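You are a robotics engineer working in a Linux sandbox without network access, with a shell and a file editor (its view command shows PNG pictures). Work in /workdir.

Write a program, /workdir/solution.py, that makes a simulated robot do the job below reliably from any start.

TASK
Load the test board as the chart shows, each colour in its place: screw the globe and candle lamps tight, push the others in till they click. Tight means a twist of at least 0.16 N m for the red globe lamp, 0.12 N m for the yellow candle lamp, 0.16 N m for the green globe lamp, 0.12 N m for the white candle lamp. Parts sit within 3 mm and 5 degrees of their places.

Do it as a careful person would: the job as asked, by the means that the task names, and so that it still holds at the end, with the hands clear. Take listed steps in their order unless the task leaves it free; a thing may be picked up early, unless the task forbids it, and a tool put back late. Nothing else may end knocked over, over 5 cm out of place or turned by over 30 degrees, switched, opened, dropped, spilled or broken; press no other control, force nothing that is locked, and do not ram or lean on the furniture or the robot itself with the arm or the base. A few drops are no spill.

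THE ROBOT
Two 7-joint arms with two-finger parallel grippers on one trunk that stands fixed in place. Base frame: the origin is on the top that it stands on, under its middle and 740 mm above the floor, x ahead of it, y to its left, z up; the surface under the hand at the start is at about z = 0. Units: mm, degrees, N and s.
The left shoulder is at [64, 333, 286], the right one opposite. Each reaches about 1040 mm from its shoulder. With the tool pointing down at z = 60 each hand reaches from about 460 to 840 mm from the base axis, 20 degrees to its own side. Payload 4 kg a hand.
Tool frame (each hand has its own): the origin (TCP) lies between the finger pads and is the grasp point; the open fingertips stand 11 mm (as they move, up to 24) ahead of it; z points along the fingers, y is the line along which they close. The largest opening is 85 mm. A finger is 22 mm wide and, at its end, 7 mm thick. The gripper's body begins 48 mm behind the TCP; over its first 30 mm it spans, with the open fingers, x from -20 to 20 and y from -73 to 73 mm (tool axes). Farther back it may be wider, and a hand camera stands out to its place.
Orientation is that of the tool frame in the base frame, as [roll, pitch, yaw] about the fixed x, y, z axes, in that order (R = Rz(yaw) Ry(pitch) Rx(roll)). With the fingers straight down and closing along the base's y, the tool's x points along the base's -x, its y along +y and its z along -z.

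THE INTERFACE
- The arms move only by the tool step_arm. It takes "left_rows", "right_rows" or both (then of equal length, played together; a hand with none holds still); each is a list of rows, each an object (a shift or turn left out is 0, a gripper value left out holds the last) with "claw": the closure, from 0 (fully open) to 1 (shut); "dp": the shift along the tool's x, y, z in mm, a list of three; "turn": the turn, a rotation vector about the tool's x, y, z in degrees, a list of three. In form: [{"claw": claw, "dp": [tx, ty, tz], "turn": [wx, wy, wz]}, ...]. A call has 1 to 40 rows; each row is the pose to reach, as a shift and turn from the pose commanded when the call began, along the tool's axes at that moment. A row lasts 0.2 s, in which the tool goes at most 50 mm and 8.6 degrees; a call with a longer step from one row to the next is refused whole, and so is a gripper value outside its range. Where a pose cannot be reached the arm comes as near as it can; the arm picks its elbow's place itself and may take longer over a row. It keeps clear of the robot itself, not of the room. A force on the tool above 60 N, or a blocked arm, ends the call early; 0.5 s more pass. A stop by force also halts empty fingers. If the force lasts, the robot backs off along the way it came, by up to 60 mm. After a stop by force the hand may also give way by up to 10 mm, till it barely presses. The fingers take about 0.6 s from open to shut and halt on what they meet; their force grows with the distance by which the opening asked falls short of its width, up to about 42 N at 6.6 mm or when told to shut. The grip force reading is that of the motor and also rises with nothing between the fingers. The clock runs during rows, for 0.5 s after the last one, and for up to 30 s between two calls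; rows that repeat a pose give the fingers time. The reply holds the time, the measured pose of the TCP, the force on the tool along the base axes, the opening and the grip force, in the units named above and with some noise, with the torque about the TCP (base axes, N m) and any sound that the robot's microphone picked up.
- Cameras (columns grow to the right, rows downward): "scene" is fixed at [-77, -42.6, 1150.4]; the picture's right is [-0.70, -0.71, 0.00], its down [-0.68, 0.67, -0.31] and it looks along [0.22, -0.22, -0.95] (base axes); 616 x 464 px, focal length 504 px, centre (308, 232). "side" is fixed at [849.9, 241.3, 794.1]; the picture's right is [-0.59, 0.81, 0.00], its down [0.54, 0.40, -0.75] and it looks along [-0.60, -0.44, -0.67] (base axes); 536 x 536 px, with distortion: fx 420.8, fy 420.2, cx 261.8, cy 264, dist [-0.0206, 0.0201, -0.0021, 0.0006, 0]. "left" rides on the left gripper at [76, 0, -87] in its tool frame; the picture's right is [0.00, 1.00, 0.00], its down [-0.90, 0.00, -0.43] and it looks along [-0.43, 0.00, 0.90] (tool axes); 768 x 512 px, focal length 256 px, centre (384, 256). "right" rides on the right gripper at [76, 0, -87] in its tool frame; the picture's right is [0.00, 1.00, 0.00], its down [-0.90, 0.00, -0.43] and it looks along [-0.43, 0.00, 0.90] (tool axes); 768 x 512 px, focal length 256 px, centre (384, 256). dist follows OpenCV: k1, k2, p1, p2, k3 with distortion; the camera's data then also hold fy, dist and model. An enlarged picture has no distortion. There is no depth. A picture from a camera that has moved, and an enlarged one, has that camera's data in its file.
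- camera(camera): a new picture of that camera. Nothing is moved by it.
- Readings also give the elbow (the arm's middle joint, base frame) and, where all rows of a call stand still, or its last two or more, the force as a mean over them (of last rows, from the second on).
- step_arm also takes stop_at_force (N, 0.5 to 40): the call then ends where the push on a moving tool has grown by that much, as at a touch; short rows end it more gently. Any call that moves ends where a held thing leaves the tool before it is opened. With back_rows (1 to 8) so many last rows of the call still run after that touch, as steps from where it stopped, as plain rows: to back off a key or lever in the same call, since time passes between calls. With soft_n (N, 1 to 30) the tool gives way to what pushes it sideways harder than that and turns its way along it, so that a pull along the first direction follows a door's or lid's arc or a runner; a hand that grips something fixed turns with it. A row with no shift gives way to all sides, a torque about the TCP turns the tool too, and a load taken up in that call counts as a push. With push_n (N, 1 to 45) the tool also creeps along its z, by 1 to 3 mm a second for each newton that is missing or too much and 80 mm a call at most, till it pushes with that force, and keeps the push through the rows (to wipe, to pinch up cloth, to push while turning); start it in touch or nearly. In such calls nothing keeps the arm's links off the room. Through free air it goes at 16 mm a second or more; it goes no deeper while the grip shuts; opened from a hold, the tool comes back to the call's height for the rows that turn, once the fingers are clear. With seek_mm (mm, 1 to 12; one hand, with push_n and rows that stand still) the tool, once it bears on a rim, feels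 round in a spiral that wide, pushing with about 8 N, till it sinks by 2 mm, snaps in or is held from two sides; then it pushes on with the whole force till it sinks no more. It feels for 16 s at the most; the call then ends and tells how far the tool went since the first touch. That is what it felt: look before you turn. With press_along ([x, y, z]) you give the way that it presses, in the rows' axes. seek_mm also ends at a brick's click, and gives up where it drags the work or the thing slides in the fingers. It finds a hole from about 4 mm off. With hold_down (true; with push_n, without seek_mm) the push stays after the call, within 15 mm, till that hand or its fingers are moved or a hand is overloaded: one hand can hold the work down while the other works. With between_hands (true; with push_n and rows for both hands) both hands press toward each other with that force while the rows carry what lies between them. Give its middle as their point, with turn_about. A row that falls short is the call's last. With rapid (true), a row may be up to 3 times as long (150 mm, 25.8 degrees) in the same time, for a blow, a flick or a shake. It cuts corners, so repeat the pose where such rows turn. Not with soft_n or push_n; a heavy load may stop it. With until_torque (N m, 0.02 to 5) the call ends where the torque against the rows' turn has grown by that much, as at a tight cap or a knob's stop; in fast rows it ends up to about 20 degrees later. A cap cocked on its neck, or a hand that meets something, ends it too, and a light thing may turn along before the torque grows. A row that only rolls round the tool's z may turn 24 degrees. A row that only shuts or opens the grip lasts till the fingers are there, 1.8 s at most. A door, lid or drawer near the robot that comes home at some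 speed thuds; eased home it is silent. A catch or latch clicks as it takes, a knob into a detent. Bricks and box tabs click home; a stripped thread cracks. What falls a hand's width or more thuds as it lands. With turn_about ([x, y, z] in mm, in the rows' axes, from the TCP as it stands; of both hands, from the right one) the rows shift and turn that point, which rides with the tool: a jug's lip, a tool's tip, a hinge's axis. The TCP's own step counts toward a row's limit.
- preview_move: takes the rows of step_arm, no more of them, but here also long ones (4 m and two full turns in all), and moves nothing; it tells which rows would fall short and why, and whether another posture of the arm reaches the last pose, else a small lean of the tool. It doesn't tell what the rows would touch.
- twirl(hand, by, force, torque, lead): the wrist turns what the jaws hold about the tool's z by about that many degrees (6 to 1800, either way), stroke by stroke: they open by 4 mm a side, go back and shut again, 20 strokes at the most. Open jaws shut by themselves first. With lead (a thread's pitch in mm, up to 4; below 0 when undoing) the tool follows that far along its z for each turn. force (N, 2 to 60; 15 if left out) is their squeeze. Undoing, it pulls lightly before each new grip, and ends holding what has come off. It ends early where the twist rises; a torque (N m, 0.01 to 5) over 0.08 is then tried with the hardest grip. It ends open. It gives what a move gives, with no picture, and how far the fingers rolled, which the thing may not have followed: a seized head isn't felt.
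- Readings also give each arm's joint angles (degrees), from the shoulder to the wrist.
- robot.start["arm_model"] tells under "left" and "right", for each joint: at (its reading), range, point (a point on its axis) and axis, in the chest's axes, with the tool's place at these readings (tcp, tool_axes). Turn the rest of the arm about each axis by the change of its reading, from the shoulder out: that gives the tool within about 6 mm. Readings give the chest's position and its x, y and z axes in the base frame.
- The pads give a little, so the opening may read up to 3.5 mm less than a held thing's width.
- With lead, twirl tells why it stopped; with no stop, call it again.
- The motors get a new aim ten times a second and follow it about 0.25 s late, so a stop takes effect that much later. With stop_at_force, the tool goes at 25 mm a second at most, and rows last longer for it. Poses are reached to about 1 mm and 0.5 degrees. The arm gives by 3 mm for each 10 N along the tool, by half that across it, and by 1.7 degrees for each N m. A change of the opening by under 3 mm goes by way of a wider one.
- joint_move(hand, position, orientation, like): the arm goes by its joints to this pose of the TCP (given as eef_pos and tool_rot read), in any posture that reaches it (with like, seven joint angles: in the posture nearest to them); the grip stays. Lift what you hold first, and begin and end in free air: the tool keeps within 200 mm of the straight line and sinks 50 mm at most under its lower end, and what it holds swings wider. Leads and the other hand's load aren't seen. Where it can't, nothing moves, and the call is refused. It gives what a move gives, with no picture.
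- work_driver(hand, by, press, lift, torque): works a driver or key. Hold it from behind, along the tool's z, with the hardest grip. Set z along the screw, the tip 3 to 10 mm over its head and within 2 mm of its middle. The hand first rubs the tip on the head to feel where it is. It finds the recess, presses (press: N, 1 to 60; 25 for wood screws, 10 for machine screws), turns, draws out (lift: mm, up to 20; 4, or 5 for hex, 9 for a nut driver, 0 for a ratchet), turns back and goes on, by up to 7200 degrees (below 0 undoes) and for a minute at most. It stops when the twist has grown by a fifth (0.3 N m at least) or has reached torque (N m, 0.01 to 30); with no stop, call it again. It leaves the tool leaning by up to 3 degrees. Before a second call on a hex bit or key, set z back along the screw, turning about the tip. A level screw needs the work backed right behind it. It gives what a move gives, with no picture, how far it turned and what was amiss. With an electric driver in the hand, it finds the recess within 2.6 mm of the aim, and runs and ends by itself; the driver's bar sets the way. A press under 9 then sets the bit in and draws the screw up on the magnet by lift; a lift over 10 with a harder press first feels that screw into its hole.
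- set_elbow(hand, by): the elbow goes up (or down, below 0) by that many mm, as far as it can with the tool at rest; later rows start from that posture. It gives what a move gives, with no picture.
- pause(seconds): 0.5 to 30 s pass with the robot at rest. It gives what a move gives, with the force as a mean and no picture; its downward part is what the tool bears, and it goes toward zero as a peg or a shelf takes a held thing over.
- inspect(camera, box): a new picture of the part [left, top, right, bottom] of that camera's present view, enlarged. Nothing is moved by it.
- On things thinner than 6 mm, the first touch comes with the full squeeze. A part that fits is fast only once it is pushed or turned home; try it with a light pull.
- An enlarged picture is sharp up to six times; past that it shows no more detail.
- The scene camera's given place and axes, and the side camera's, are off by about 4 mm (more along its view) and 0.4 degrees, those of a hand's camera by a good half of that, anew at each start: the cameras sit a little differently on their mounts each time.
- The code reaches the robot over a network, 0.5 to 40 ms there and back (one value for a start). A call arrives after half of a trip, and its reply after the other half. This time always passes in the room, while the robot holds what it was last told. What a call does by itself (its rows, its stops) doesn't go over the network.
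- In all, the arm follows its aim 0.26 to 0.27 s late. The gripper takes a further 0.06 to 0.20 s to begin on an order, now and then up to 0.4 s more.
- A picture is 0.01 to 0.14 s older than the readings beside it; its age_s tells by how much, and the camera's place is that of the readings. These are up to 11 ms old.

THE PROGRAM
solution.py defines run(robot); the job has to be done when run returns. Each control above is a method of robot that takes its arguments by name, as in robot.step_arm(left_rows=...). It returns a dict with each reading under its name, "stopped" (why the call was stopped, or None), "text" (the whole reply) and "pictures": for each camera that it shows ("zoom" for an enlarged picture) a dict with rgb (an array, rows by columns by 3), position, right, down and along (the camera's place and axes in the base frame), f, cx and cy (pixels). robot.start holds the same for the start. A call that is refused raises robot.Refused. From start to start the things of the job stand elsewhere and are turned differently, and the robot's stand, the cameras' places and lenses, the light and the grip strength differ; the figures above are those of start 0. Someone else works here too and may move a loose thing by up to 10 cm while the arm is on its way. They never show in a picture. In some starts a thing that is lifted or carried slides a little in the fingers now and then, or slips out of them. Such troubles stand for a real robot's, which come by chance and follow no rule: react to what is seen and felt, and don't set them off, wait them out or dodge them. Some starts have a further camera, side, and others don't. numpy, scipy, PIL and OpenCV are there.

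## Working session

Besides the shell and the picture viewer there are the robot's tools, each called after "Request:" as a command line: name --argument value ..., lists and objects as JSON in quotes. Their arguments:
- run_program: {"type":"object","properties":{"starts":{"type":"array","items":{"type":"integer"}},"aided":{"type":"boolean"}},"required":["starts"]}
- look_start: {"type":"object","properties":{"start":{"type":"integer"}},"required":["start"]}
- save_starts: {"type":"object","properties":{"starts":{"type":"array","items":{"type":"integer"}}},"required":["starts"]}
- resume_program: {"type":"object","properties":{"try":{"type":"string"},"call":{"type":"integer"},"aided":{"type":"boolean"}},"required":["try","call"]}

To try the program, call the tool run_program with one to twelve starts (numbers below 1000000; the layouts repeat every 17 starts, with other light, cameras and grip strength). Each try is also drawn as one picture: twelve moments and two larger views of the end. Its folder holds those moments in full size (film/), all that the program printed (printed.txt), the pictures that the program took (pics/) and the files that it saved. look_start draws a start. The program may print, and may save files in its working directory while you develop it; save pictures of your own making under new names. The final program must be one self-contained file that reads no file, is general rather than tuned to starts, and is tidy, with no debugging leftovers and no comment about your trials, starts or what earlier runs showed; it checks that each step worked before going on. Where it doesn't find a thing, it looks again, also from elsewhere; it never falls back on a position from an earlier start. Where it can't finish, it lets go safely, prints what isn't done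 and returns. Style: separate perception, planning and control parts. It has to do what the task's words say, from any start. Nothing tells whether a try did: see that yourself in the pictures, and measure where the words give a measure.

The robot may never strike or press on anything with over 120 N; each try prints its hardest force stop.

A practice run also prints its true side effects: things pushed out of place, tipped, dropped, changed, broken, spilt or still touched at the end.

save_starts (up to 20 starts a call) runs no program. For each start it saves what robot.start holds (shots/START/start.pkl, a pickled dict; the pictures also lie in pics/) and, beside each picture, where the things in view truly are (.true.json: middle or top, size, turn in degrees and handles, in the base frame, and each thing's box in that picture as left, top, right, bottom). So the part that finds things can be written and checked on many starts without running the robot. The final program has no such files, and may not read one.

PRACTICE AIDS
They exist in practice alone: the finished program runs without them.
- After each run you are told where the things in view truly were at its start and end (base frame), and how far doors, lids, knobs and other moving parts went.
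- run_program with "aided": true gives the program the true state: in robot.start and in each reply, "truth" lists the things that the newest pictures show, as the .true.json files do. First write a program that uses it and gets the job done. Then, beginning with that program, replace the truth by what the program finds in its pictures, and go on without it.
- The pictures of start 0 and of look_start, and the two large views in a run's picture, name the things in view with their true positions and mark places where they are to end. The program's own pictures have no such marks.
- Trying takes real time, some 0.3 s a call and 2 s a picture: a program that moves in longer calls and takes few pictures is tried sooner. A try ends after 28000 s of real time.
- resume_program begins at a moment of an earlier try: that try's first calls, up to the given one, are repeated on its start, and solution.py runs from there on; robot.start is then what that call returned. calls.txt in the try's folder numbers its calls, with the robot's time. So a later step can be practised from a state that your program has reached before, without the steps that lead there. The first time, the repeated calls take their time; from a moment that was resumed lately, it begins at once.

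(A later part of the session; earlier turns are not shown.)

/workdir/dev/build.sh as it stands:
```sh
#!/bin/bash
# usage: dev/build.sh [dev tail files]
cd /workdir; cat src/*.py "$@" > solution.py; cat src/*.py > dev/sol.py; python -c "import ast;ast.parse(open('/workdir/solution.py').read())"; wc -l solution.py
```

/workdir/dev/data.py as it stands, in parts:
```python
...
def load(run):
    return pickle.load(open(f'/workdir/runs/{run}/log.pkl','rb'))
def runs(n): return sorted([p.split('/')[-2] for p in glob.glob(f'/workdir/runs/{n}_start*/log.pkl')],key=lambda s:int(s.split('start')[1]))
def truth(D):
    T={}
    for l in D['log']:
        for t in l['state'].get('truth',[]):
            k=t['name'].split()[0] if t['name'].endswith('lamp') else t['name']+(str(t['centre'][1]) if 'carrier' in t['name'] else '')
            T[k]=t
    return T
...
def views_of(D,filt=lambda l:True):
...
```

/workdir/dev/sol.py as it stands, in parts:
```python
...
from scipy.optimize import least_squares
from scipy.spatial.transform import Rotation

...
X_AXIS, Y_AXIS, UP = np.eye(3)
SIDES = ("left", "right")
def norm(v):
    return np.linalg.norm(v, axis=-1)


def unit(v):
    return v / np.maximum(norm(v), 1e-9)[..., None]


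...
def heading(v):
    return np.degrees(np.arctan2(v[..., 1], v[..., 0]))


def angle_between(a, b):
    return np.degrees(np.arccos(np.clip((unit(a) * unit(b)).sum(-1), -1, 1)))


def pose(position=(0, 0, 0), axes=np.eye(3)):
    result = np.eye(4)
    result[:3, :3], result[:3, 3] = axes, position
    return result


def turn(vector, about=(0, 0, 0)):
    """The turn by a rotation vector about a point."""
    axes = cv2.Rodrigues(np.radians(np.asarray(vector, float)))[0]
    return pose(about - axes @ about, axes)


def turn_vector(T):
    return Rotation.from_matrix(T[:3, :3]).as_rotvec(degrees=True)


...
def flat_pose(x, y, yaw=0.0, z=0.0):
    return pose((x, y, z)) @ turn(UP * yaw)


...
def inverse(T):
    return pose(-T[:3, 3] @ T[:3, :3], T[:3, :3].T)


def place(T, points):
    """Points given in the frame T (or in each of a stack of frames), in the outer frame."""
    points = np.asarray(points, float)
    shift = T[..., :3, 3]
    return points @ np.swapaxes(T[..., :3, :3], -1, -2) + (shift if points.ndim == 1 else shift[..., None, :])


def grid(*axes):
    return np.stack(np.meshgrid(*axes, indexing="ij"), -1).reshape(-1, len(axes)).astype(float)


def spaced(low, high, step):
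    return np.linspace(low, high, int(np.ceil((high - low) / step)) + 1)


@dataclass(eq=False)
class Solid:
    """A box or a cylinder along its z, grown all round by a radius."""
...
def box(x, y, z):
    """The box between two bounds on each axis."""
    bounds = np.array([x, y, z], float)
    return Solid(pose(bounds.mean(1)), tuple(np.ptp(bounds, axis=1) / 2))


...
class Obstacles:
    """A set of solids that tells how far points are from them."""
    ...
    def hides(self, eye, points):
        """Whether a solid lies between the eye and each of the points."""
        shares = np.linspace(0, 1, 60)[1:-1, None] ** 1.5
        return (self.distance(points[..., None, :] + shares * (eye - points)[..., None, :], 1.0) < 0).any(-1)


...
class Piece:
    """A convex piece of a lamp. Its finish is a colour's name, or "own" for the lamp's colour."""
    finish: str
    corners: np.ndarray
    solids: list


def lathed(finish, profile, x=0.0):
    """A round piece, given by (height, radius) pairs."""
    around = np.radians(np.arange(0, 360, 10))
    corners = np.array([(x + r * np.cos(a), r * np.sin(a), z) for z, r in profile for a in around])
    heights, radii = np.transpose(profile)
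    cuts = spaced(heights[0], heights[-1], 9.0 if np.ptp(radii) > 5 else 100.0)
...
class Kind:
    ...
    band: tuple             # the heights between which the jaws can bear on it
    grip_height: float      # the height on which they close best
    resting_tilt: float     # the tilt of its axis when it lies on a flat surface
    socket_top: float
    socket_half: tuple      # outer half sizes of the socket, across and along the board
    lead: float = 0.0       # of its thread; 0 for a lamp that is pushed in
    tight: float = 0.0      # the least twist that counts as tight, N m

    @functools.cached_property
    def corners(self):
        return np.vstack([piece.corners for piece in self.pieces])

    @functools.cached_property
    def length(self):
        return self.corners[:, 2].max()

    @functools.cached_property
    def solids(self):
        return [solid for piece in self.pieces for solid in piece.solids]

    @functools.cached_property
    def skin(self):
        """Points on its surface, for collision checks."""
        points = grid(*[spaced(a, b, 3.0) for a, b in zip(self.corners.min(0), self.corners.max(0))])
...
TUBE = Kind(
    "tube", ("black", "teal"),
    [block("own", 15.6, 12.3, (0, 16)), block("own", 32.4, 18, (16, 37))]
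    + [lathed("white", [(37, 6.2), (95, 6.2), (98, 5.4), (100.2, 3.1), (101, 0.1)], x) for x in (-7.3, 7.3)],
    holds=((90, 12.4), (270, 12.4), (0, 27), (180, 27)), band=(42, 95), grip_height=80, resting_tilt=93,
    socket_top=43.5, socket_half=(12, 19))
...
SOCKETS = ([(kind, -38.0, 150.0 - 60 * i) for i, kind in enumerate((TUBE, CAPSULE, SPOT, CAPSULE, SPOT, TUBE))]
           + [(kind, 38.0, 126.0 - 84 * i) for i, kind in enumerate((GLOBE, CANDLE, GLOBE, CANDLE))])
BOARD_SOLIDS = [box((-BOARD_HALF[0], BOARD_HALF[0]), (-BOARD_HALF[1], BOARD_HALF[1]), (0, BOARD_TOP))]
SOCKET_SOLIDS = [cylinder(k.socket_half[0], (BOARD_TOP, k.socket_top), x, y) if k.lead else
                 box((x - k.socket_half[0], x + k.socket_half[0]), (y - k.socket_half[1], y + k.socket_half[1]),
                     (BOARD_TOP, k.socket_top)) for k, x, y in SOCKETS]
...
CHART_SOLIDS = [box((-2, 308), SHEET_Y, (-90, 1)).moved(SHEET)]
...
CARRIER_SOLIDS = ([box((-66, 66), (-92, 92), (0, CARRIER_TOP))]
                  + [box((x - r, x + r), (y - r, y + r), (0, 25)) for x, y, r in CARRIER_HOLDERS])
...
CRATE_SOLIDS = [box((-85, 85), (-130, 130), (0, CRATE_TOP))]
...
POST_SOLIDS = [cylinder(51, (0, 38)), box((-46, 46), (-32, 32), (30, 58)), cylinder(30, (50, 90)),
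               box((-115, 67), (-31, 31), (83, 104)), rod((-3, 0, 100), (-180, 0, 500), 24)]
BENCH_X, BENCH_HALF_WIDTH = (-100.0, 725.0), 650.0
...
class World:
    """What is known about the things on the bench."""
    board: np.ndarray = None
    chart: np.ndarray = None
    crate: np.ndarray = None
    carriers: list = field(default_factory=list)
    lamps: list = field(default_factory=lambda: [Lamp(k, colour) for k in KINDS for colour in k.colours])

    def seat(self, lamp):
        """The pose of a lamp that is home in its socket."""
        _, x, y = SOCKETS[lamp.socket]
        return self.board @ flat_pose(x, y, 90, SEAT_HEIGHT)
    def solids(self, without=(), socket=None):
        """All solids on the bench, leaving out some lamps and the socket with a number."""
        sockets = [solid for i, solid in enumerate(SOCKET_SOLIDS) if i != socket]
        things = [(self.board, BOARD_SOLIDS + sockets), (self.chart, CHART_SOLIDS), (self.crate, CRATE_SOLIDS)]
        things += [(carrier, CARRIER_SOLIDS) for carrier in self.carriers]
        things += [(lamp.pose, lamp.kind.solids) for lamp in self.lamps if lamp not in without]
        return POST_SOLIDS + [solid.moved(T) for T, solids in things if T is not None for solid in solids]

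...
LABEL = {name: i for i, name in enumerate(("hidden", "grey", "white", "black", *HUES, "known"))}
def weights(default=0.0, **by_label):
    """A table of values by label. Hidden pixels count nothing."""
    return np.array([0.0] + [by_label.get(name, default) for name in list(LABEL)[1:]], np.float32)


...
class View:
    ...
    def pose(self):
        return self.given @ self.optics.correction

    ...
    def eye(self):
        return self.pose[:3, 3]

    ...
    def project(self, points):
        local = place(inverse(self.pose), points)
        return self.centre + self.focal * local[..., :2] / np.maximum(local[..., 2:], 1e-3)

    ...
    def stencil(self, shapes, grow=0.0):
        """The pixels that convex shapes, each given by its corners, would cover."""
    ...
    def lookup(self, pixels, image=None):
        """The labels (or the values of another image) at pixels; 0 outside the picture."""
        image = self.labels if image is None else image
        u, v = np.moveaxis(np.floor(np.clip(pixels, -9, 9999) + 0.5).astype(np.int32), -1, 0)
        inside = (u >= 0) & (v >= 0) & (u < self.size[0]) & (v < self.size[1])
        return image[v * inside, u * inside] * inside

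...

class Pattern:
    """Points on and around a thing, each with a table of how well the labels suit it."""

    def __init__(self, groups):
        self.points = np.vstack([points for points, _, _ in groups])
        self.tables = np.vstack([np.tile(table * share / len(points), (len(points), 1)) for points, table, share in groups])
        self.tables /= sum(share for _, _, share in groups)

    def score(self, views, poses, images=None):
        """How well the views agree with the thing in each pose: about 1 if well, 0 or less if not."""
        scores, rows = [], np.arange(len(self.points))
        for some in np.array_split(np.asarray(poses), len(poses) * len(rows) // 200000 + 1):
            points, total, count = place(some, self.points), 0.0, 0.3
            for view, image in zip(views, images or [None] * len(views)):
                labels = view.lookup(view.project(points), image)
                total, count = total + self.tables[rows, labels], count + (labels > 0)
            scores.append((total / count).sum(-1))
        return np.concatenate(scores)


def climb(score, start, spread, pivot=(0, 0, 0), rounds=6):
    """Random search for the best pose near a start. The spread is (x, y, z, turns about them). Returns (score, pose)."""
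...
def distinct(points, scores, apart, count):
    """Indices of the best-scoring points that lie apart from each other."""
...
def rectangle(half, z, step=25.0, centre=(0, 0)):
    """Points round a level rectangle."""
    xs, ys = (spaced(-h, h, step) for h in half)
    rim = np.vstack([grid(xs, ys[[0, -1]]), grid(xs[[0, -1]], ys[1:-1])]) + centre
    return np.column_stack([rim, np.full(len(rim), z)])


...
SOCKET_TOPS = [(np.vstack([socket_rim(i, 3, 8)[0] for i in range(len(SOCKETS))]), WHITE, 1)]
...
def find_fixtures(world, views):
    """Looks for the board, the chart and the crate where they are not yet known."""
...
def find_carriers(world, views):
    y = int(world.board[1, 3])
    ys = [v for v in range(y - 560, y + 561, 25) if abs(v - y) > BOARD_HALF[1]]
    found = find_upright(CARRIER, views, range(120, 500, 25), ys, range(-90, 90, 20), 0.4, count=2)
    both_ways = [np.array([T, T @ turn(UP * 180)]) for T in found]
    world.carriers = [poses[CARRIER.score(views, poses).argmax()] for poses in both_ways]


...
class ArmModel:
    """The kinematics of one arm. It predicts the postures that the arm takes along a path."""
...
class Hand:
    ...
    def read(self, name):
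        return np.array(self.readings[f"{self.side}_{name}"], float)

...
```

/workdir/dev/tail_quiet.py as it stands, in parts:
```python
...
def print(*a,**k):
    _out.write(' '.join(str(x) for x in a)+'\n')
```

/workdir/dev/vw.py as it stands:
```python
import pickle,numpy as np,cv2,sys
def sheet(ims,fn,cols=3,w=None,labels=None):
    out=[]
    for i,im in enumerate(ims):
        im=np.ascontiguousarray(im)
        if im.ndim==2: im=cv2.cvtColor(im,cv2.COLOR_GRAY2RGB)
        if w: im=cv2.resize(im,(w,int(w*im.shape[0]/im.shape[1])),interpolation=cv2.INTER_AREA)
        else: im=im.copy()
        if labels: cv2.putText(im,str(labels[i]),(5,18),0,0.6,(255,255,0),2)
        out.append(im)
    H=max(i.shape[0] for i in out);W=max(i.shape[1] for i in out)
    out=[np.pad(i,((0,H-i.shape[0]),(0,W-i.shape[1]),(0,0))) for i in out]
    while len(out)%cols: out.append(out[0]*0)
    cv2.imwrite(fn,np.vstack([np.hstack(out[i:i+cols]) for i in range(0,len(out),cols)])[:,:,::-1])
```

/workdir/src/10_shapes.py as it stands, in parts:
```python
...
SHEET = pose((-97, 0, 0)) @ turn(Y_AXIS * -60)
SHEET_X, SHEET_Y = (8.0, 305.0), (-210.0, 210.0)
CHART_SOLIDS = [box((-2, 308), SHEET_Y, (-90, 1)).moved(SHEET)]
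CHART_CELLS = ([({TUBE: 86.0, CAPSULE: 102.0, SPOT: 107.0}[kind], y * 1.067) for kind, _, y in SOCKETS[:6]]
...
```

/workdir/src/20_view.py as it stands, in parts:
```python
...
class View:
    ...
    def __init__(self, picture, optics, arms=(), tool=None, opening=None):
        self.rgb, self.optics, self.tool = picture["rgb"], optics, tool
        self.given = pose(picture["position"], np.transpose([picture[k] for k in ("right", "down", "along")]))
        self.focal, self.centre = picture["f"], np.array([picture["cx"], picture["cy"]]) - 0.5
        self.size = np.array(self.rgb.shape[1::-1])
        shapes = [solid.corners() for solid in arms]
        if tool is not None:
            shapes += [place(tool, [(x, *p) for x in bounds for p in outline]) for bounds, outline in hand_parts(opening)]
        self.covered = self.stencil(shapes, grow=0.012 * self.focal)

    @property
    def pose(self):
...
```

```bash
cd /workdir && cat >> src/22_search.py <<'E'
def suits(finish, colour):
    """How well each label suits a piece of a lamp."""
    if finish == "own" and colour not in ("white", "black"):
        return weights(-0.7, **{"white": 0.3, "grey": 0, "black": 0, "known": -0.4, "mat": -1, colour: 1})
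    table = {"white": dict(white=1, grey=0.7, black=0), "black": dict(white=0, grey=0.5, black=1),
             "metal": dict(white=0.7, grey=0.7, black=0.7)}[colour if finish == "own" else finish]
    return weights(-0.5, **{colour: 0.7, **table, "known": 0, "mat": -1})


@functools.lru_cache(maxsize=None)
def lamp_pattern(kind, colour):
    groups = []
    for piece in kind.pieces:
        inside = grid(*[spaced(a, b, 1.5) for a, b in zip(piece.corners.min(0), piece.corners.max(0))])
        inside = inside[(inside @ piece.faces[:, :3].T + piece.faces[:, 3]).max(1) < -0.7]
        if len(inside) > 30:
            count = int(np.clip(len(inside) ** (2 / 3) / 8, 10, 50))
            picked = inside[np.random.default_rng(0).choice(len(inside), count, replace=False)]
            groups.append((picked, suits(piece.finish, colour), count * (2 if piece.finish == "own" else 1)))
    return Pattern(groups)


def unexplained(view, world, lamp):
    """The labels of a view, with those that known things account for taken out."""
    labels = view.labels.copy()
    neutral, white = np.isin(labels, [LABEL[name] for name in ("grey", "white", "black")]), labels == LABEL["white"]

    def covers(T, solids, grow=4.0):
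        corners = [place(T, solid.corners()) for solid in solids] if T is not None else []
        return view.stencil(corners, grow / view.pixel_size(corners[0][0])) if corners else False

    bench = [place(pose((x, world.board[1, 3] + y, 0)), rectangle((42, 44), 0, 90))
             for x in np.linspace(BENCH_X[0] + 42, BENCH_X[1] - 42, 10) for y in np.linspace(-1, 1, 15) * (BENCH_HALF_WIDTH - 44)]
    plates = covers(world.board, BOARD_SOLIDS)
    for carrier in world.carriers:
        plates = plates | covers(carrier, CARRIER_SOLIDS)
    labels[neutral & ((plates & ~white) | covers(world.board, SOCKET_SOLIDS, 2.0) | ~view.stencil(bench))] = LABEL["known"]
    hidden = covers(world.chart, CHART_SOLIDS) | covers(np.eye(4), POST_SOLIDS + world.columns) & (
        neutral | (labels == LABEL["blue"]))
    hidden = hidden | covers(world.crate, CRATE_SOLIDS, 8.0) & (neutral | (labels == LABEL["red"]))
    for other in world.lamps:
        if other is not lamp and other.pose is not None:
            hidden = hidden | covers(other.pose, other.kind.solids, 2.0) & (neutral | (labels == LABEL[other.colour]))
    return labels * ~hidden


def lamp_guesses(world, lamp, views, centre=None, reach=130.0):
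    """Likely poses of a lamp with their scores, best first: anywhere on the bench, or near a point."""
    kind, pattern = lamp.kind, lamp_pattern(lamp.kind, lamp.colour)
    images = [unexplained(view, world, lamp) for view in views]

    def score(poses):
        sunk = np.maximum(-(kind.corners @ poses[:, 2, :3].T).min(0) - poses[:, 2, 3] - 1, 0)
        return pattern.score(views, poses, images) - 0.05 * sunk

    if centre is None:
        xs, ys = spaced(*BENCH_X, 7), world.board[1, 3] + spaced(-BENCH_HALF_WIDTH, BENCH_HALF_WIDTH, 7)
    else:
        xs, ys = (c + spaced(-reach, reach, 5) for c in centre[:2])
    cells = grid(xs, ys, np.arange(9, 75, 13))
    table = np.maximum(suits("own", lamp.colour), -0.4)
    labels = np.array([view.lookup(view.project(cells), image) for view, image in zip(views, images)])
    votes = table[labels].sum(0) / ((labels > 0).sum(0) + 1.5)
    seeds = distinct(cells, np.where(votes > 0.15, votes, -np.inf), 12, 24 if lamp.colour in ("white", "black") else 8)
    if not seeds:
        return []
    turns = np.array([turn(UP * yaw) @ turn(Y_AXIS * tilt) @ turn(UP * roll) for yaw in range(0, 360, 20)
                      for tilt in (0, 30, 55, 75, 95, 120) for roll in ((0, 90) if kind is TUBE else (0,))])
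    poses = np.tile(turns, (len(seeds), 1, 1))
    poses[:, :3, 3] = np.repeat(cells[seeds], len(turns), axis=0) - poses[:, :3, :3] @ kind.heart
    upright = poses[:, 2, 2] > 0.99
    poses[upright, 2, 3] = 2.0
    scores, ends = score(poses), np.hstack([poses[:, :3, 3], place(poses, UP * kind.length)])
    guesses = [climb(score, poses[upright][i], (5, 5, 3, 0, 0, 15), kind.heart)
               for i in distinct(ends[upright], scores[upright], 30, 2)]
    guesses = [(value + STANDING_BONUS, T) for value, T in guesses]
    guesses += [climb(score, poses[~upright][i], (5, 5, 5, 12, 12, 12), kind.heart, rounds=8)
                for i in distinct(ends[~upright], scores[~upright], 30, 3)]
    return sorted(guesses, key=lambda guess: -guess[0])


E
python - <<'E'
s=open('src/10_shapes.py').read()
s=s.replace('''    solids: list


def lathed''','''    solids: list

    @functools.cached_property
    def faces(self):
        return ConvexHull(self.corners).equations


def lathed''')
s=s.replace('''    @functools.cached_property
    def solids(self):''','''    @functools.cached_property
    def heart(self):
        """The middle of the largest piece that has the lamp's colour."""
        own = max((p.corners for p in self.pieces if p.finish == "own"), key=lambda c: np.ptp(c, axis=0).prod())
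        return UP * (0.6 * own[:, 2].min() + 0.4 * own[:, 2].max())

    @functools.cached_property
    def solids(self):''')
open('src/10_shapes.py','w').write(s)
s=open('src/00_base.py').read()
s=s.replace('from scipy.spatial.transform','from scipy.spatial import ConvexHull\nfrom scipy.spatial.transform')
open('src/00_base.py','w').write(s)
s=open('src/15_world.py').read()
s=s.replace('''    board: np.ndarray = None
''','''    columns: list               # the solids on which the arms stand
    board: np.ndarray = None
''')
open('src/15_world.py','w').write(s)
s=open('src/22_search.py').read()
s=s.replace('''class Pattern:''','''STANDING_BONUS = 0.04   # a lamp is taken to stand unless another pose scores clearly better


class Pattern:''',1)
open('src/22_search.py','w').write(s)
E
cat > src/24_fit.py <<'E'
# ======================================================================================
# Perception: measuring by edges
# ======================================================================================

@dataclass(eq=False)
class Edges:
    """Points of a model's outline in one view, and where along their normals the picture has its edges."""
    view: View
    points: np.ndarray
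    normals: np.ndarray
    found: np.ndarray       # pixels
    strength: np.ndarray    # 0 where no edge was found, up to 1
    pixel_size: float

    def misses(self, T):
        """How far the outline of the model in a pose lies from the edges, in mm."""
        return ((self.view.project(place(T, self.points)) - self.found) * self.normals).sum(-1) * self.pixel_size

    def residuals(self, T):
        misses = self.misses(T) / (0.2 + 0.35 * self.pixel_size)
        return 0.4 * self.strength * misses / (1 + 0.25 * misses ** 2) ** 0.25


def find_edges(view, T, points, normals, reach, rate):
    """Searches across an outline, up to a reach in mm. rate(step in tone, label inside, label outside) is 0 to 1."""
    pixel_size = view.pixel_size(place(T, points.mean(0)))
    pace = float(np.clip(0.15 / pixel_size, 0.5, 1.5))
    half = int(max(reach / pixel_size, 1.5) / pace) + 4
    offsets = np.arange(-half, half + 1) * pace
    pixels = view.project(place(T, points))
    lines = pixels[:, None] + offsets[:, None] * normals[:, None]
    aside = normals[:, None, ::-1] * (1, -1) * pace * 1.5
    tones = sum(view.tones(lines + k * aside) for k in (-1, 0, 1)) / 3
    steps = -4.0 * ndimage.gaussian_filter1d(tones, 1.6, axis=1, order=1, mode="nearest")
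    size = norm(steps)
    peaks = (size >= np.roll(size, 1, 1)) & (size > np.roll(size, -1, 1)) & (np.abs(offsets) <= (half - 3) * pace)
    apart = max(2.0, 4 * pace) * normals[:, None]
    ratings = peaks * rate(steps, view.lookup(lines - apart), view.lookup(lines + apart))
    best = (ratings * np.exp(-0.7 * (offsets / offsets[-4]) ** 2)).argmax(1).clip(1, 2 * half - 1)
    rows = np.arange(len(points))
    before, at, after = (size[rows, best + k] for k in (-1, 0, 1))
    shift = offsets[best] + pace * np.clip(0.5 * (before - after) / np.minimum(before - 2 * at + after, -1e-9), -1, 1)
    return Edges(view, points, normals, pixels + shift[:, None] * normals, ratings[rows, best], pixel_size)


def in_sight(view, points, obstacles, margin=2.0):
    """Whether points lie in the picture with nothing in front of them."""
    pixels = view.project(points)
    around = pixels[:, None] + (3 + margin / view.pixel_size(points.mean(0))) * grid((-1, 1), (-1, 1))
    seen = (view.lookup(around) > 0).all(1)
    if seen.any():
        seen[seen] = ~obstacles.hides(view.eye, points[seen] + 2.5 * unit(view.eye - points[seen]))
    return seen


def socket_edges(view, board, obstacles, reach):
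    """The far edges and the sides of the sockets' tops; in steep views their near edges too."""
    points, outward = (np.vstack(parts) for parts in zip(*map(socket_rim, range(len(SOCKETS)))))
    placed = place(board, points)
    sight = unit(placed - view.eye)
    seen = in_sight(view, placed, obstacles) & (sight[:, 2] < -0.6)
    if seen.sum() < 40:
        return None
    points, outward, placed = points[seen], outward[seen] @ board[:3, :3].T, placed[seen]
    along = unit(view.project(placed + np.cross(UP, outward)) - view.project(placed))
    normals = along[:, ::-1] * (1, -1)
    normals *= np.sign((normals * (view.project(placed + outward) - view.project(placed))).sum(1, keepdims=True))
    edges = find_edges(view, board, points, normals, reach,
                       lambda step, inside, outside: np.tanh(np.maximum(step[..., 0] - 0.02, 0) / 0.12))
    wall = np.maximum(-(sight[seen] * outward).sum(1), 0) * 20 / edges.pixel_size
    edges.strength *= np.where((wall > 0.5) & (wall < 6), 0.2, 1.0)
    return edges


def calibrate(world, views):
    """Fits the board's pose, and how each camera sits on its mount, to the edges of the sockets."""
    cameras = list({view.optics: None for view in views})
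    start, obstacles = world.board, Obstacles(world.solids(board=False))
    tops = Pattern(SOCKET_TOPS)

    def apply(values):
        for optics, v in zip(cameras, values[3:].reshape(-1, 6)):
            optics.correction = pose(v[:3] * MOUNT_SHIFT) @ turn(v[3:] * MOUNT_TURN)
        return start @ flat_pose(*values[:3])

    values = np.r_[np.zeros(3), np.ravel([np.r_[c.correction[:3, 3] / MOUNT_SHIFT, turn_vector(c.correction) / MOUNT_TURN]
                                          for c in cameras])]
    boards = [climb(lambda some: tops.score([view], some), start, (4, 4, 0, 0, 0, 0.3), rounds=5)[1] for view in views]
    for reach in (3.0, 2.0, 1.2, 1.0):
        edges = [e for view, board in zip(views, boards) if (e := socket_edges(view, board, obstacles, reach))]

        def residuals(v):
            board = apply(v)
            return np.concatenate([v[:3] / 50, v[3:]] + [e.residuals(board) for e in edges])

        values = least_squares(residuals, values, max_nfev=10).x
        boards = [apply(values)] * len(views)
    world.board = boards[0]
    return edges


def lamp_edges(view, lamp, T, obstacles, reach):
    """The edges along the outline of a lamp and between its pieces of different finish."""
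    hulls = []
    for piece in lamp.kind.pieces:
        pixels = view.project(place(T, piece.corners))
        order = cv2.convexHull(pixels.astype(np.float32), returnPoints=False)[:, 0]
        order = np.append(order, order[0])
        sides = np.diff(pixels[order], axis=0)
        hulls.append((piece, order, pixels[order], norm(sides), unit(sides)[:, ::-1] * (1, -1)))
    pixel_size, eye_height = view.pixel_size(place(T, lamp.kind.heart)), place(inverse(T), view.eye)[2]
    found = []
    for piece, order, pixels, lengths, normals in hulls:
        ends = np.r_[0, np.cumsum(lengths)]
        along = np.arange(0, ends[-1], max(1.5 / pixel_size, 2.0))
        points = np.column_stack([np.interp(along, ends, c) for c in piece.corners[order].T])
        outward = normals[np.searchsorted(ends, along, "right") - 1]
        beyond = view.project(place(T, points)) + outward * 0.4 / pixel_size
        shown = np.ones(len(points), bool)
        for other, _, rim, _, rim_normals in hulls:
            low, high = other.corners[:, 2].min(), other.corners[:, 2].max()
            in_front = eye_height > low if low > piece.corners[0, 2] else eye_height < high
            if other is not piece and (in_front or other.finish == piece.finish):
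                shown &= (beyond @ rim_normals.T - (rim[:-1] * rim_normals).sum(1)).max(1) > 0
        table = suits(piece.finish, lamp.colour)
        found.append((points[shown], outward[shown], np.tile(table, (shown.sum(), 1))))
    points, normals, tables = (np.vstack(parts) for parts in zip(*found))
    seen = in_sight(view, place(T, points), obstacles, 0.5)
    if seen.sum() < 12:
        return None
    rows, tables = np.arange(seen.sum())[:, None], tables[seen]

    def rate(step, inside, outside):
        plausible = np.clip(0.6 + 0.55 * tables[rows, inside], 0, 1) * np.where(tables[rows, outside] == 1, 0.45, 1)
        return np.tanh(np.maximum(norm(step) - 0.025, 0) / 0.1) * plausible * (outside > 0) * (inside > 0)

    return find_edges(view, T, points[seen], normals[seen], reach, rate)


def fit_lamp(lamp, views, start, obstacles, spread, reaches=(6, 4, 2.5, 1.5, 1), axes=np.eye(3)):
    """Fits a lamp's outline to its edges. The spread tells how far the start may be off, along and about
    some axes, at the lamp's heart. Returns (share of the outline that lies on an edge, pose)."""
    centre, values, edges = place(start, lamp.kind.heart), np.zeros(6), []

    def moved(v):
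        return pose(axes @ (v * spread)[:3]) @ turn(axes @ (v * spread)[3:], centre) @ start

    for reach in reaches:
        edges = [e for view in views if (e := lamp_edges(view, lamp, moved(values), obstacles, reach))]
        if not edges:
            return 0.0, start

        def residuals(v):
            T = moved(v)
            return np.concatenate([v] + [e.residuals(T) for e in edges])

        values = least_squares(residuals, values, max_nfev=6).x
    T = moved(values)
    return np.concatenate([e.strength * np.exp(-(e.misses(T) / (0.5 + 0.5 * e.pixel_size)) ** 2) for e in edges]).mean(), T


E
python - <<'E'
s=open('src/15_world.py').read()
a=s.index('    def solids'); b=s.index('        things += [(carrier')
s=s[:a]+'''    def solids(self, without=(), socket=None, board=True):
        """All solids on the bench, leaving out some lamps, the socket with a number, or the whole board."""
        sockets = [solid for i, solid in enumerate(SOCKET_SOLIDS) if i != socket]
        things = [(self.board if board else None, BOARD_SOLIDS + sockets)]
        things += [(self.chart, CHART_SOLIDS), (self.crate, CRATE_SOLIDS)]
'''+s[b:]
open('src/15_world.py','w').write(s)
s=open('src/24_fit.py').read()
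s=s.replace('''@dataclass(eq=False)
class Edges''','''MOUNT_SHIFT, MOUNT_TURN = 2.0, 0.3      # about how far a camera sits off its given pose


@dataclass(eq=False)
class Edges''')
open('src/24_fit.py','w').write(s)
E
dev/build.sh >/dev/null; cat > dev/p4.py <<'E'
from data import *
from sol import *
import sol
np.set_printoptions(precision=2,suppress=True,linewidth=200)
def xy(T): return None if T is None else np.r_[T[:2,3],heading(T[:3,0])]
def prep(r):
    D=load(r); T=truth(D); V=views_of(D); w=World([ArmModel(D['start'],s).column for s in SIDES]); t=time.time()
    find_fixtures(w,V[:3]); find_fixtures(w,V); t=time.time()
    E=calibrate(w,V)
    print(r,'%.1fs'%(time.time()-t),xy(w.board)-(286.9,D['by'],0),[np.r_[v.optics.correction[:3,3],turn_vector(v.optics.correction)] for v in V[:3]],'miss',np.median(np.concatenate([abs(e.misses(w.board)) for e in E])).round(2),flush=True)
    w.chart=w.crate=None; find_fixtures(w,V); find_carriers(w,V)
    pickle.dump((w.board,w.chart,w.crate,w.carriers,{v.cam:v.optics.correction for v in V}),open(f'/workdir/runs/{r}/w.pkl','wb'))
for r in runs('009'): prep(r)
E
cd dev; python p4.py
```

```text
009_start1 2.0s [-0.61 -0.45 -0.02] [array([-0.08,  1.  ,  0.44, -0.09,  0.06,  0.03]), array([-0.9 ,  0.43, -3.65, -0.18,  0.11,  0.04]), array([ 0.52, -0.83,  1.85,  0.34,  0.15,  0.05])] miss 0.43
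009_start3 1.8s [0.82 0.13 0.01] [array([ 0.99,  3.72,  3.41,  0.08, -0.19, -0.17]), array([-3.78,  1.25, -3.96,  0.05, -0.24,  0.09]), array([ 0.41,  1.2 ,  2.41, -0.44,  0.28, -0.01])] miss 0.6
009_start4 2.6s [-0.4   0.39 -0.01] [array([-0.22, -0.95,  3.31,  0.14,  0.17,  0.19]), array([-1.83, -0.63, -1.34,  0.14, -0.01, -0.19]), array([-0.16, -0.65, -0.37,  0.44, -0.13,  0.1 ])] miss 0.43
009_start5 2.2s [-0.43 -0.6  -0.05] [array([ 0.87,  1.  , -0.53, -0.02,  0.14,  0.33]), array([ 1.26, -0.46, -5.91,  0.25, -0.11,  0.  ]), array([-0.14,  0.84,  0.7 , -0.48, -0.02,  0.05])] miss 0.41
009_start6 2.4s [-0.03  0.48  0.01] [array([ 1.41, -0.13,  2.6 ,  0.11, -0.09, -0.45]), array([ 1.74, -2.42, -3.65, -0.04, -0.1 , -0.1 ]), array([ 0.56,  0.21, -1.03, -0.06,  0.25, -0.18])] miss 0.28
009_start8 1.8s [0.73 0.45 0.02] [array([ 3.06,  0.13, -1.12,  0.07, -0.09,  0.04]), array([ 1.5 ,  0.5 , -0.33,  0.04, -0.03,  0.1 ]), array([-0.28,  0.09,  0.03, -0.06, -0.1 ,  0.14])] miss 0.35
009_start9 2.9s [0.04 0.56 0.03] [array([ 0.98, -1.97, -0.59,  0.02, -0.05,  0.02]), array([-1.88, -0.58,  0.55,  0.17,  0.07,  0.18]), array([ 0.9 , -0.11,  2.28,  0.03,  0.28,  0.55])] miss 0.35
009_start11 2.5s [ 0.43 -0.3   0.03] [array([ 0.57,  0.31, -2.68, -0.14,  0.13,  0.31]), array([ 2.76, -2.73, -4.23, -0.09,  0.21,  0.11]), array([-0.45,  1.44, -0.74, -0.5 , -0.17,  0.15])] miss 0.29
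009_start12 1.7s [ 0.92  0.32 -0.03] [array([ 2.76, -0.28,  0.35, -0.31, -0.08, -0.06]), array([ 0.15, -3.67, -1.85, -0.02,  0.15,  0.15]), array([-0.16, -0.81, -3.29,  0.39, -0.17, -0.07])] miss 0.36
009_start14 3.2s [-0.1   0.37 -0.03] [array([ 2.8 ,  1.08,  0.22, -0.16,  0.02, -0.03]), array([-0.2 ,  0.96, -4.55, -0.05,  0.02, -0.08]), array([-0.39,  0.02,  0.83, -0.02, -0.11, -0.26])] miss 0.39
009_start15 3.1s [ 0.51 -0.94 -0.02] [array([ 2.5 , -0.94,  1.65,  0.1 , -0.16, -0.15]), array([-2.86,  2.12, -3.86, -0.09, -0.02,  0.02]), array([ 1.07,  0.94, -4.39, -0.28,  0.05,  0.12])] miss 0.39
009_start16 2.3s [-0.7  -0.01 -0.04] [array([-1.09, -1.99,  1.39, -0.1 ,  0.04,  0.02]), array([ 2.9 , -0.36, -1.89,  0.15,  0.07, -0.01]), array([-0.56,  0.68, -2.96, -0.17, -0.14,  0.2 ])] miss 0.46
```

```bash
cd /workdir && cat >> dev/data.py <<'E'
def draw_lamp(im,view,lamp,T,col=(255,255,0)):
    import sol
    for pc in lamp.kind.pieces:
        h=cv2.convexHull((view.project(sol.place(T,pc.corners))*16).astype(np.int32)); cv2.polylines(im,[h],True,col,1,cv2.LINE_AA,4)
def lamp_err(lamp,T,t):
    import sol
    c=lamp.kind.corners; mid=sol.place(T,(c.min(0)+c.max(0))/2)
    return mid-t['centre'], sol.angle_between(T[:3,2],sol.UP), t.get('tilt',0)
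E
cat > dev/p5.py <<'E'
from data import *
from sol import *
np.set_printoptions(precision=0,suppress=True,linewidth=200)
for r in (runs('009') if len(sys.argv)<2 else ['009_start'+a for a in sys.argv[1:]]):
    D=load(r); T=truth(D); V=views_of(D); w=World([ArmModel(D['start'],s).column for s in SIDES])
    w.board,w.chart,w.crate,w.carriers,cor=pickle.load(open(f'/workdir/runs/{r}/w.pkl','rb'))
    for v in V: v.optics.correction=cor[v.cam]
    V=[v for v in V if v.tag in('s0','s1','s2','s3','s4')]
    t=time.time(); o=''
    for lamp in sorted(w.lamps,key=lambda l:(l.colour=='white',l.colour=='black')):
        g=lamp_guesses(w,lamp,V)
        if not g: o+=f' {lamp.colour} NONE'; continue
        lamp.pose=g[0][1]; e,tl,tt=lamp_err(lamp,lamp.pose,T[lamp.colour])
        far=[s for s,P in g if norm(place(P,lamp.kind.heart)-place(lamp.pose,lamp.kind.heart))>60]
        o+=f" {lamp.colour[:3]} {g[0][0]:.2f}"+(f"/{far[0]:.2f}" if far else '')+(f" [{e} tilt {tl:.0f}/{tt}]" if norm(e)>4 or tt or tl>1 else '')
    print(r[4:],'%.0fs'%(time.time()-t),o,flush=True)
E
cd dev; python p5.py
```

```text
start1 19s  blu 0.72 [[-11.   3.  17.] tilt 45/0] ora 0.79 pin 0.91 [[-0.  2. -1.] tilt 67/56] pur 0.49/0.29 [[  15. -441.   40.] tilt 23/0] yel 0.93 [[-2. -3.  3.] tilt 0/0] red 0.78 [[-3. -1.  6.] tilt 0/0] gre 0.79 [[-3.  1.  5.] tilt 0/0] tea 0.49/0.05 [[-3. -1.  7.] tilt 0/0] bla 0.61/0.30 whi 0.76/0.50 [[484.  77. -19.] tilt 57/0]
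start3 16s  blu 0.77 ora 0.79 [[8. 5. 9.] tilt 50/0] pin 0.76/0.12 [[ 3. -0.  7.] tilt 4/0] pur 0.44/0.12 [[ 2. -2.  6.] tilt 0/0] yel 0.89 red 0.76 [[2. 1. 8.] tilt 0/0] gre 0.83 [[ 1. -5.  8.] tilt 107/84] tea 0.51 bla 0.57/0.34 whi 0.77/0.22 [[ 2. -0.  7.] tilt 0/0]
start4 16s  blu 0.76 ora 0.76 [[  6. -10.  15.] tilt 74/0] pin 0.78/0.53 pur 0.61/0.57 [[-0. -1.  6.] tilt 0/0] yel 0.93 red 0.76 [[-3.  0.  6.] tilt 0/0] gre 0.77/0.11 [[-4. -0.  5.] tilt 0/0] tea 0.46/0.13 [[-1. -1.  3.] tilt 4/0] bla 0.61/0.59 [[-418.  393.    0.] tilt 0/0] whi 0.90/0.64 [[-3.  1.  1.] tilt 96/96]
start5 17s  blu 0.78 ora 0.75 [[-10.  -0.  20.] tilt 97/0] pin 0.83 [[-3. -1.  5.] tilt 0/0] pur 0.77/0.51 [[-2. -3.  5.] tilt 0/0] yel 0.95 red 0.81 [[-3.  0.  7.] tilt 0/0] gre 0.88 tea 0.52/0.11 [[-2. -0.  4.] tilt 0/0] bla 0.68/0.51 [[-5. -3.  7.] tilt 92/93] whi 0.84/0.25 [[-0. -1.  4.] tilt 0/0]
start6 16s  blu 0.74 ora 0.81 pin 0.86/-0.01 [[0. 1. 4.] tilt 0/0] pur 0.53/-0.01 [[ 2. -2.  9.] tilt 3/0] yel 0.94 red 0.83 [[-2. -2.  6.] tilt 0/0] gre 0.86 [[-1.  1.  4.] tilt 0/0] tea 0.51/0.10 bla 0.56/0.42 whi 0.69/0.61 [[0. 0. 4.] tilt 0/0]
start8 18s  blu 0.65 [[ 3.  7. 11.] tilt 46/0] ora 0.75 [[ -2. -10.  20.] tilt 101/0] pin 0.72/0.50 pur 0.64/0.50 [[ 0. -0.  5.] tilt 0/0] yel 0.96 red 0.82 gre 0.84 [[3. 0. 6.] tilt 0/0] tea 0.47/-0.00 bla 0.59/0.40 whi 0.80/0.21 [[2. 1. 7.] tilt 0/0]
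start9 19s  blu 0.79 ora 0.75 pin 0.88/0.10 pur 0.69/0.10 [[-1. -0.  4.] tilt 0/0] yel 0.95 red 0.83 [[ 1. 17.  7.] tilt 0/58] gre 0.92 [[-2. -0.  4.] tilt 0/0] tea 0.60/-0.00 bla 0.58/0.44 whi 0.80/0.72 [[375. 374. -28.] tilt 70/0]
start11 22s  blu 0.73 ora 0.75 [[  3. -12.  16.] tilt 99/0] pin 0.83/0.50 [[ 1. -0.  6.] tilt 0/0] pur 0.52/0.50 [[-1. -0.  4.] tilt 0/0] yel 0.94 red 0.82 [[-2. -1.  6.] tilt 0/0] gre 0.91 [[-0. -3.  5.] tilt 0/0] tea 0.85 [[4. 2. 8.] tilt 92/93] bla 0.61/0.53 whi 0.90/0.27 [[ 1. -1.  5.] tilt 0/0]
start12 23s  blu 0.71 ora 0.77 [[-1.  0. -4.] tilt 0/0] pin 0.77/0.08 [[1. 1. 6.] tilt 0/0] pur 0.45/0.08 [[-0. -2. 10.] tilt 8/0] yel 0.90 [[ 1. -2.  6.] tilt 0/0] red 0.82 [[ 0. -0.  4.] tilt 79/78] gre 0.85 [[-1. -2.  4.] tilt 0/0] tea 0.48/0.04 [[1. 0. 4.] tilt 0/0] bla 0.57/0.43 whi 0.80/0.70 [[ 1. -1.  6.] tilt 0/0]
start14 22s  blu 0.74 [[11. -3. 15.] tilt 107/0] ora 0.80 pin 0.83/0.50 [[-2. -1.  6.] tilt 0/0] pur 0.55/0.51 [[0. 1. 5.] tilt 0/0] yel 0.93 red 0.81 [[ 2.  2. 29.] tilt 155/0] gre 0.83 [[ 4.  1. 29.] tilt 152/0] tea 0.40/0.04 [[-1.  0. -5.] tilt 0/0] bla 0.74 [[-2. -1.  8.] tilt 92/93] whi 0.88/0.74
start15 22s  blu 0.74 [[ -3. -12.  30.] tilt 129/0] ora 0.74 [[  2. -13.  19.] tilt 87/0] pin 0.84/0.03 [[ 2. -1.  6.] tilt 0/0] pur 0.62/0.07 [[ 1.  0. 18.] tilt 22/0] yel 0.95 red 0.77 [[-6. -7.  9.] tilt 41/0] gre 0.69 [[20.  0.  1.] tilt 75/78] tea 0.51/0.05 [[ 2. -1.  5.] tilt 0/0] bla 0.52 [[ 260. -202.  -23.] tilt 69/0] whi 0.81/0.42 [[-0. -0. 14.] tilt 169/0]
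start16 19s  blu 0.47/-0.36 [[ 6.  3. 10.] tilt 81/69] ora 0.79 pin 0.80/0.45 [[-1.  0.  6.] tilt 0/0] pur 0.54/0.45 [[1. 0. 7.] tilt 0/0] yel 0.93 [[ 1. -2.  5.] tilt 0/0] red 0.86 [[-3.  1.  6.] tilt 0/0] gre 0.89 tea 0.49 [[  58. -109.  -33.] tilt 94/0] bla 0.53/0.39 [[ 0. -0.  6.] tilt 0/0] whi 0.66/0.63 [[ 0. -1.  4.] tilt 0/0]
```

```bash
cd /workdir && python - <<'E'
s=open('src/22_search.py').read()
a=s.index('def suits(')
s=s[:a]+'''def suits(finish, colour):
    """How well each label suits a piece of a lamp."""
    if finish == "own" and colour not in ("white", "black"):
        return weights(-0.2, **{"white": 0.1, "grey": 0, "known": -0.5, "mat": -1, colour: 1})
    table = {"white": dict(white=1, grey=0.6, black=-0.2), "black": dict(white=-0.3, grey=0.5, black=1),
             "metal": dict(white=0.5, grey=0.5, black=0.5)}[colour if finish == "own" else finish]
    return weights(-0.2, **{colour: 0.1, **table, "known": -0.1, "mat": -1})


def mark_known(view, world):
    """The labels of a view, with those that the bench's fixtures account for changed to known or hidden."""
    labels = view.labels.copy()
    neutral = np.isin(labels, [LABEL[name] for name in ("grey", "white", "black")])

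    def covers(T, solids, grow=4.0):
        corners = [place(T, solid.corners()) for solid in solids] if T is not None else []
        return view.stencil(corners, min(grow / view.pixel_size(corners[0][0]), 20)) if corners else False

    rays = grid(*map(np.arange, labels.shape))[:, ::-1] - view.centre
    rays = np.column_stack([rays, np.full(len(rays), view.focal)]) @ view.pose[:3, :3].T
    x, y = (view.eye[:2] + rays[:, :2] * view.eye[2] / np.maximum(-rays[:, 2:], 1e-6)).T.reshape(2, *labels.shape)
    known = (x < BENCH_X[0] + 8) | (x > BENCH_X[1] - 8) | (np.abs(y - world.board[1, 3]) > BENCH_HALF_WIDTH - 8)
    for T, solids in [(world.board, BOARD_SOLIDS)] + [(carrier, CARRIER_SOLIDS) for carrier in world.carriers]:
        known |= covers(T, solids) & (labels != LABEL["white"])
    labels[neutral & (known | covers(world.board, SOCKET_SOLIDS, 2.0))] = LABEL["known"]
    hidden = covers(world.crate, CRATE_SOLIDS, 8.0) & (neutral | (labels == LABEL["red"]))
    hidden |= covers(np.eye(4), POST_SOLIDS + world.columns) & (neutral | (labels == LABEL["blue"]))
    hidden |= covers(world.chart, CHART_SOLIDS) & (labels != LABEL["mat"])
    return labels * ~hidden


class LampSearch:
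    """Compares poses of a lamp with the labels of some views."""

    def __init__(self, world, lamp, views):
        self.world, self.lamp, self.views, self.images = world, lamp, views, []
        others = [place(other.pose, piece.corners) for other in world.lamps
                  if other is not lamp and other.pose is not None for piece in other.kind.pieces]
        for view in views:
            if view.marked is None:
                view.marked = mark_known(view, world)
            own = (view.marked == LABEL[lamp.colour]) & (lamp.colour not in ("white", "black"))
            self.images.append(view.marked * (own | (view.marked == LABEL["mat"]) | ~view.stencil(others, 1.5)))
        self.points, self.normals, finishes = lamp.kind.surface
        self.tables = np.array([suits(finish, lamp.colour) for finish in finishes])

    def score(self, poses):
        """The lamp's area in the pictures, weighted by how well the labels suit it: near 1 for a clear match."""
        scores, rows = [], np.arange(len(self.points))
        for some in np.array_split(poses, len(poses) // 1000 + 1):
            points, total, count = place(some, self.points), 0.0, 1.0
            for view, image in zip(self.views, self.images):
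                labels = view.lookup(view.project(points), image)
                towards = np.einsum("nij,ni->nj", some[:, :3, :3], unit(view.eye - points[:, 0]))
                total += 4 * (self.tables[rows, labels] * np.maximum(towards @ self.normals.T, 0)).mean(1)
                count += (labels > 0).mean(1)
            scores.append(total / count - 0.05 * np.maximum(-points[..., 2].min(1), 0))
        return np.concatenate(scores)

    def seeds(self, centre, reach):
        """Points at which several views show the lamp's colour."""
        if centre is None:
            xs, ys = spaced(*BENCH_X, 7), self.world.board[1, 3] + spaced(-BENCH_HALF_WIDTH, BENCH_HALF_WIDTH, 7)
        else:
            xs, ys = (c + spaced(-reach, reach, 5) for c in centre[:2])
        cells = grid(xs, ys, np.arange(9, 75, 13))
        table = np.maximum(suits("own", self.lamp.colour), -0.4)
        labels = np.array([view.lookup(view.project(cells), image) for view, image in zip(self.views, self.images)])
        votes = table[labels].sum(0) / ((labels > 0).sum(0) + 1.5)
        cells, votes = cells[votes > 0.12], votes[votes > 0.12]
        return cells[distinct(cells, votes, 12, 24 if self.lamp.colour in ("white", "black") else 6)]

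    def guesses(self, centre=None, reach=130.0):
        """Likely poses with their scores, best first: anywhere on the bench, or near a point."""
        kind, seeds = self.lamp.kind, self.seeds(centre, reach)
        if not len(seeds):
            return []
        turns = np.array([turn(UP * yaw) @ turn(Y_AXIS * tilt) @ turn(UP * roll) for yaw in range(0, 360, 24)
                          for tilt in (0, 35, 60, 80, 100, 130) for roll in ((0, 90) if kind is TUBE else (0,))])
        poses = np.tile(turns, (len(seeds), 1, 1))
        poses[:, :3, 3] = np.repeat(seeds, len(turns), axis=0) - poses[:, :3, :3] @ kind.heart
        upright = poses[:, 2, 2] > 0.99
        poses[upright, 2, 3] = 2.0
        scores, ends = self.score(poses), np.hstack([poses[:, :3, 3], place(poses, UP * kind.length)])
        guesses = []
        for group, spread, bonus in ((upright, (5, 5, 3, 0, 0, 15), STANDING_BONUS), (~upright, (4, 4, 4, 12, 12, 12), 0)):
            for i in distinct(ends[group], scores[group], 30, 2):
                score, T = climb(self.score, poses[group][i], spread, kind.heart)
                guesses.append((score + bonus, T))
        return sorted(guesses, key=lambda guess: -guess[0])


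'''
open('src/22_search.py','w').write(s)
s=open('src/20_view.py').read()
s=s.replace('''        self.covered = self.stencil(shapes, grow=0.012 * self.focal)
''','''        self.covered = self.stencil(shapes, grow=0.012 * self.focal)
        self.marked = None      # the labels without what the fixtures account for
''')
open('src/20_view.py','w').write(s)
s=open('src/10_shapes.py').read()
s=s.replace('''    def faces(self):
        return ConvexHull(self.corners).equations
''','''    def hull(self):
        return ConvexHull(self.corners)

    def holds(self, points):
        return (points @ self.hull.equations[:, :3].T + self.hull.equations[:, 3]).max(1) < 0
''')
s=s.replace('''    @functools.cached_property
    def skin(self):''','''    @functools.cached_property
    def surface(self):
        """Points spread evenly over its surface, with the outward direction and the finish at each."""
        random, parts = np.random.default_rng(0), []
        for piece in self.pieces:
            triangles = piece.corners[piece.hull.simplices]
            areas = norm(np.cross(triangles[:, 1] - triangles[:, 0], triangles[:, 2] - triangles[:, 0])) / 2
            picked = random.choice(len(areas), int(areas.sum() / 2), p=areas / areas.sum())
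            points = np.einsum("nk,nkj->nj", random.dirichlet((1, 1, 1), len(picked)), triangles[picked])
            normals = piece.hull.equations[picked, :3]
            bare = ~np.any([other.holds(points + 0.5 * normals) for other in self.pieces], axis=0)
            parts.append((points[bare], normals[bare], np.full(bare.sum(), piece.finish, object)))
        points, normals, finishes = map(np.concatenate, zip(*parts))
        picked, distance = [], np.full(len(points), np.inf)
        while len(picked) < 160:
            picked.append(distance.argmax())
            distance = np.minimum(distance, norm(points - points[picked[-1]]))
        return points[picked], normals[picked], finishes[picked]

    @functools.cached_property
    def skin(self):''')
s=s.replace("CHART_SOLIDS = [box((-2, 308), SHEET_Y, (-90, 1)).moved(SHEET)]","CHART_SOLIDS = [box((-2, 308), SHEET_Y, (-70, 1)).moved(SHEET), box((-15, 105), SHEET_Y, (0, 140))]")
open('src/10_shapes.py','w').write(s)
E
sed -i 's/g=lamp_guesses(w,lamp,V)/g=LampSearch(w,lamp,V).guesses()/' dev/p5.py
dev/build.sh >/dev/null; cd dev; export OMP_NUM_THREADS=1; python p5.py 1 3 4 5 6 8 > ../v/o1.txt & OMP_NUM_THREADS=1 python p5.py 9 11 12 14 15 16 > ../v/o2.txt; wait; cat ../v/o1.txt ../v/o2.txt
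```

```text
start1 23s  blu 0.56 ora 0.76 pin 0.74 [[-0.  1.  1.] tilt 57/56] pur 0.28 yel 0.58 red 0.51 gre 0.48 tea 0.27/-0.37 [[-1. -3.  6.] tilt 0/0] bla 0.39/0.14 whi 0.41/0.05
start3 22s  blu 0.67 ora 0.70 pin 0.42 pur 0.16 yel 0.48 red 0.44 gre 0.48 [[-10. -31.   9.] tilt 106/84] tea 0.23/-0.02 [[2. 0. 7.] tilt 0/0] bla 0.34/0.13 [[ 1. -1.  8.] tilt 0/0] whi 0.37/0.04
start4 22s  blu 0.66 ora 0.64 pin 0.31 pur 0.29 yel 0.46 red 0.53 gre 0.39/-0.22 tea 0.19/-0.15 [[0. 3. 5.] tilt 0/0] bla 0.49/0.36 [[-459.  414.   28.] tilt 89/0] whi 0.74/0.30 [[-2.  1.  1.] tilt 97/96]
start5 20s  blu 0.66 ora 0.63 [[ 0. -0. -4.] tilt 0/0] pin 0.45 pur 0.40 yel 0.58 red 0.50 gre 0.49 tea 0.24/-0.22 bla 0.73/0.10 [[ 3. -1.  2.] tilt 94/93] whi 0.48/0.05
start6 23s  blu 0.59 ora 0.73 pin 0.41 pur 0.29 yel 0.44 red 0.55 gre 0.48 tea 0.27/-0.15 bla 0.29/0.14 [[-1.  1.  7.] tilt 0/0] whi 0.30/0.05
start8 19s  blu 0.46 ora 0.55 pin 0.29 pur 0.30 yel 0.52 red 0.46 gre 0.51 tea 0.26/-0.30 [[-2. -3.  4.] tilt 0/0] bla 0.24/0.17 whi 0.42/0.03
start9 20s  blu 0.66 ora 0.64 pin 0.46 pur 0.33 yel 0.52 red 0.57 [[ 1. -5.  1.] tilt 92/58] gre 0.56 tea 0.30 [[-5.  2.  2.] tilt 0/0] bla 0.28/0.14 [[-1.  2.  4.] tilt 0/0] whi 0.34/0.31 [[ 70. 718. -27.] tilt 105/0]
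start11 20s  blu 0.55 ora 0.64 pin 0.41 pur 0.25 yel 0.50 red 0.48 gre 0.48 tea 0.69 [[3. 1. 8.] tilt 94/93] bla 0.33/0.33 whi 0.47/0.05
start12 22s  blu 0.60 ora 0.60 pin 0.35 [[1. 0. 4.] tilt 0/0] pur 0.21 yel 0.54 red 0.60 [[1. 0. 3.] tilt 85/78] gre 0.47 tea 0.21/-0.13 [[-0.  1.  7.] tilt 0/0] bla 0.32/0.19 [[ 1. -0.  4.] tilt 0/0] whi 0.43/0.11
start14 20s  blu 0.62 ora 0.73 pin 0.45 pur 0.29 yel 0.49 red 0.50 gre 0.45 tea 0.22 bla 0.62/0.21 [[ 1. -5.  9.] tilt 94/93] whi 0.59/0.52 [[-132.  323.  -27.] tilt 101/0]
start15 22s  blu 0.66 ora 0.61 pin 0.42/-0.00 [[ 0. -1.  4.] tilt 0/0] pur 0.21 [[ 1. -1.  5.] tilt 0/0] yel 0.48 red 0.45 gre 0.55 [[-3. -3.  7.] tilt 90/78] tea 0.35/-0.06 bla 0.18/0.10 [[ 112. -690.   -2.] tilt 0/0] whi 0.50/0.18 [[-132.  626.  -29.] tilt 99/0]
start16 21s  blu 0.19 [[5. 2. 3.] tilt 71/69] ora 0.72 pin 0.39/-0.02 [[-0. -0.  4.] tilt 0/0] pur 0.35 yel 0.51 red 0.55 gre 0.46 tea 0.03 [[ 70. -92. -27.] tilt 103/0] bla 0.24/0.13 [[-3. -2.  7.] tilt 0/0] whi 0.54/0.30 [[ 61. 640. -26.] tilt 109/0]
```

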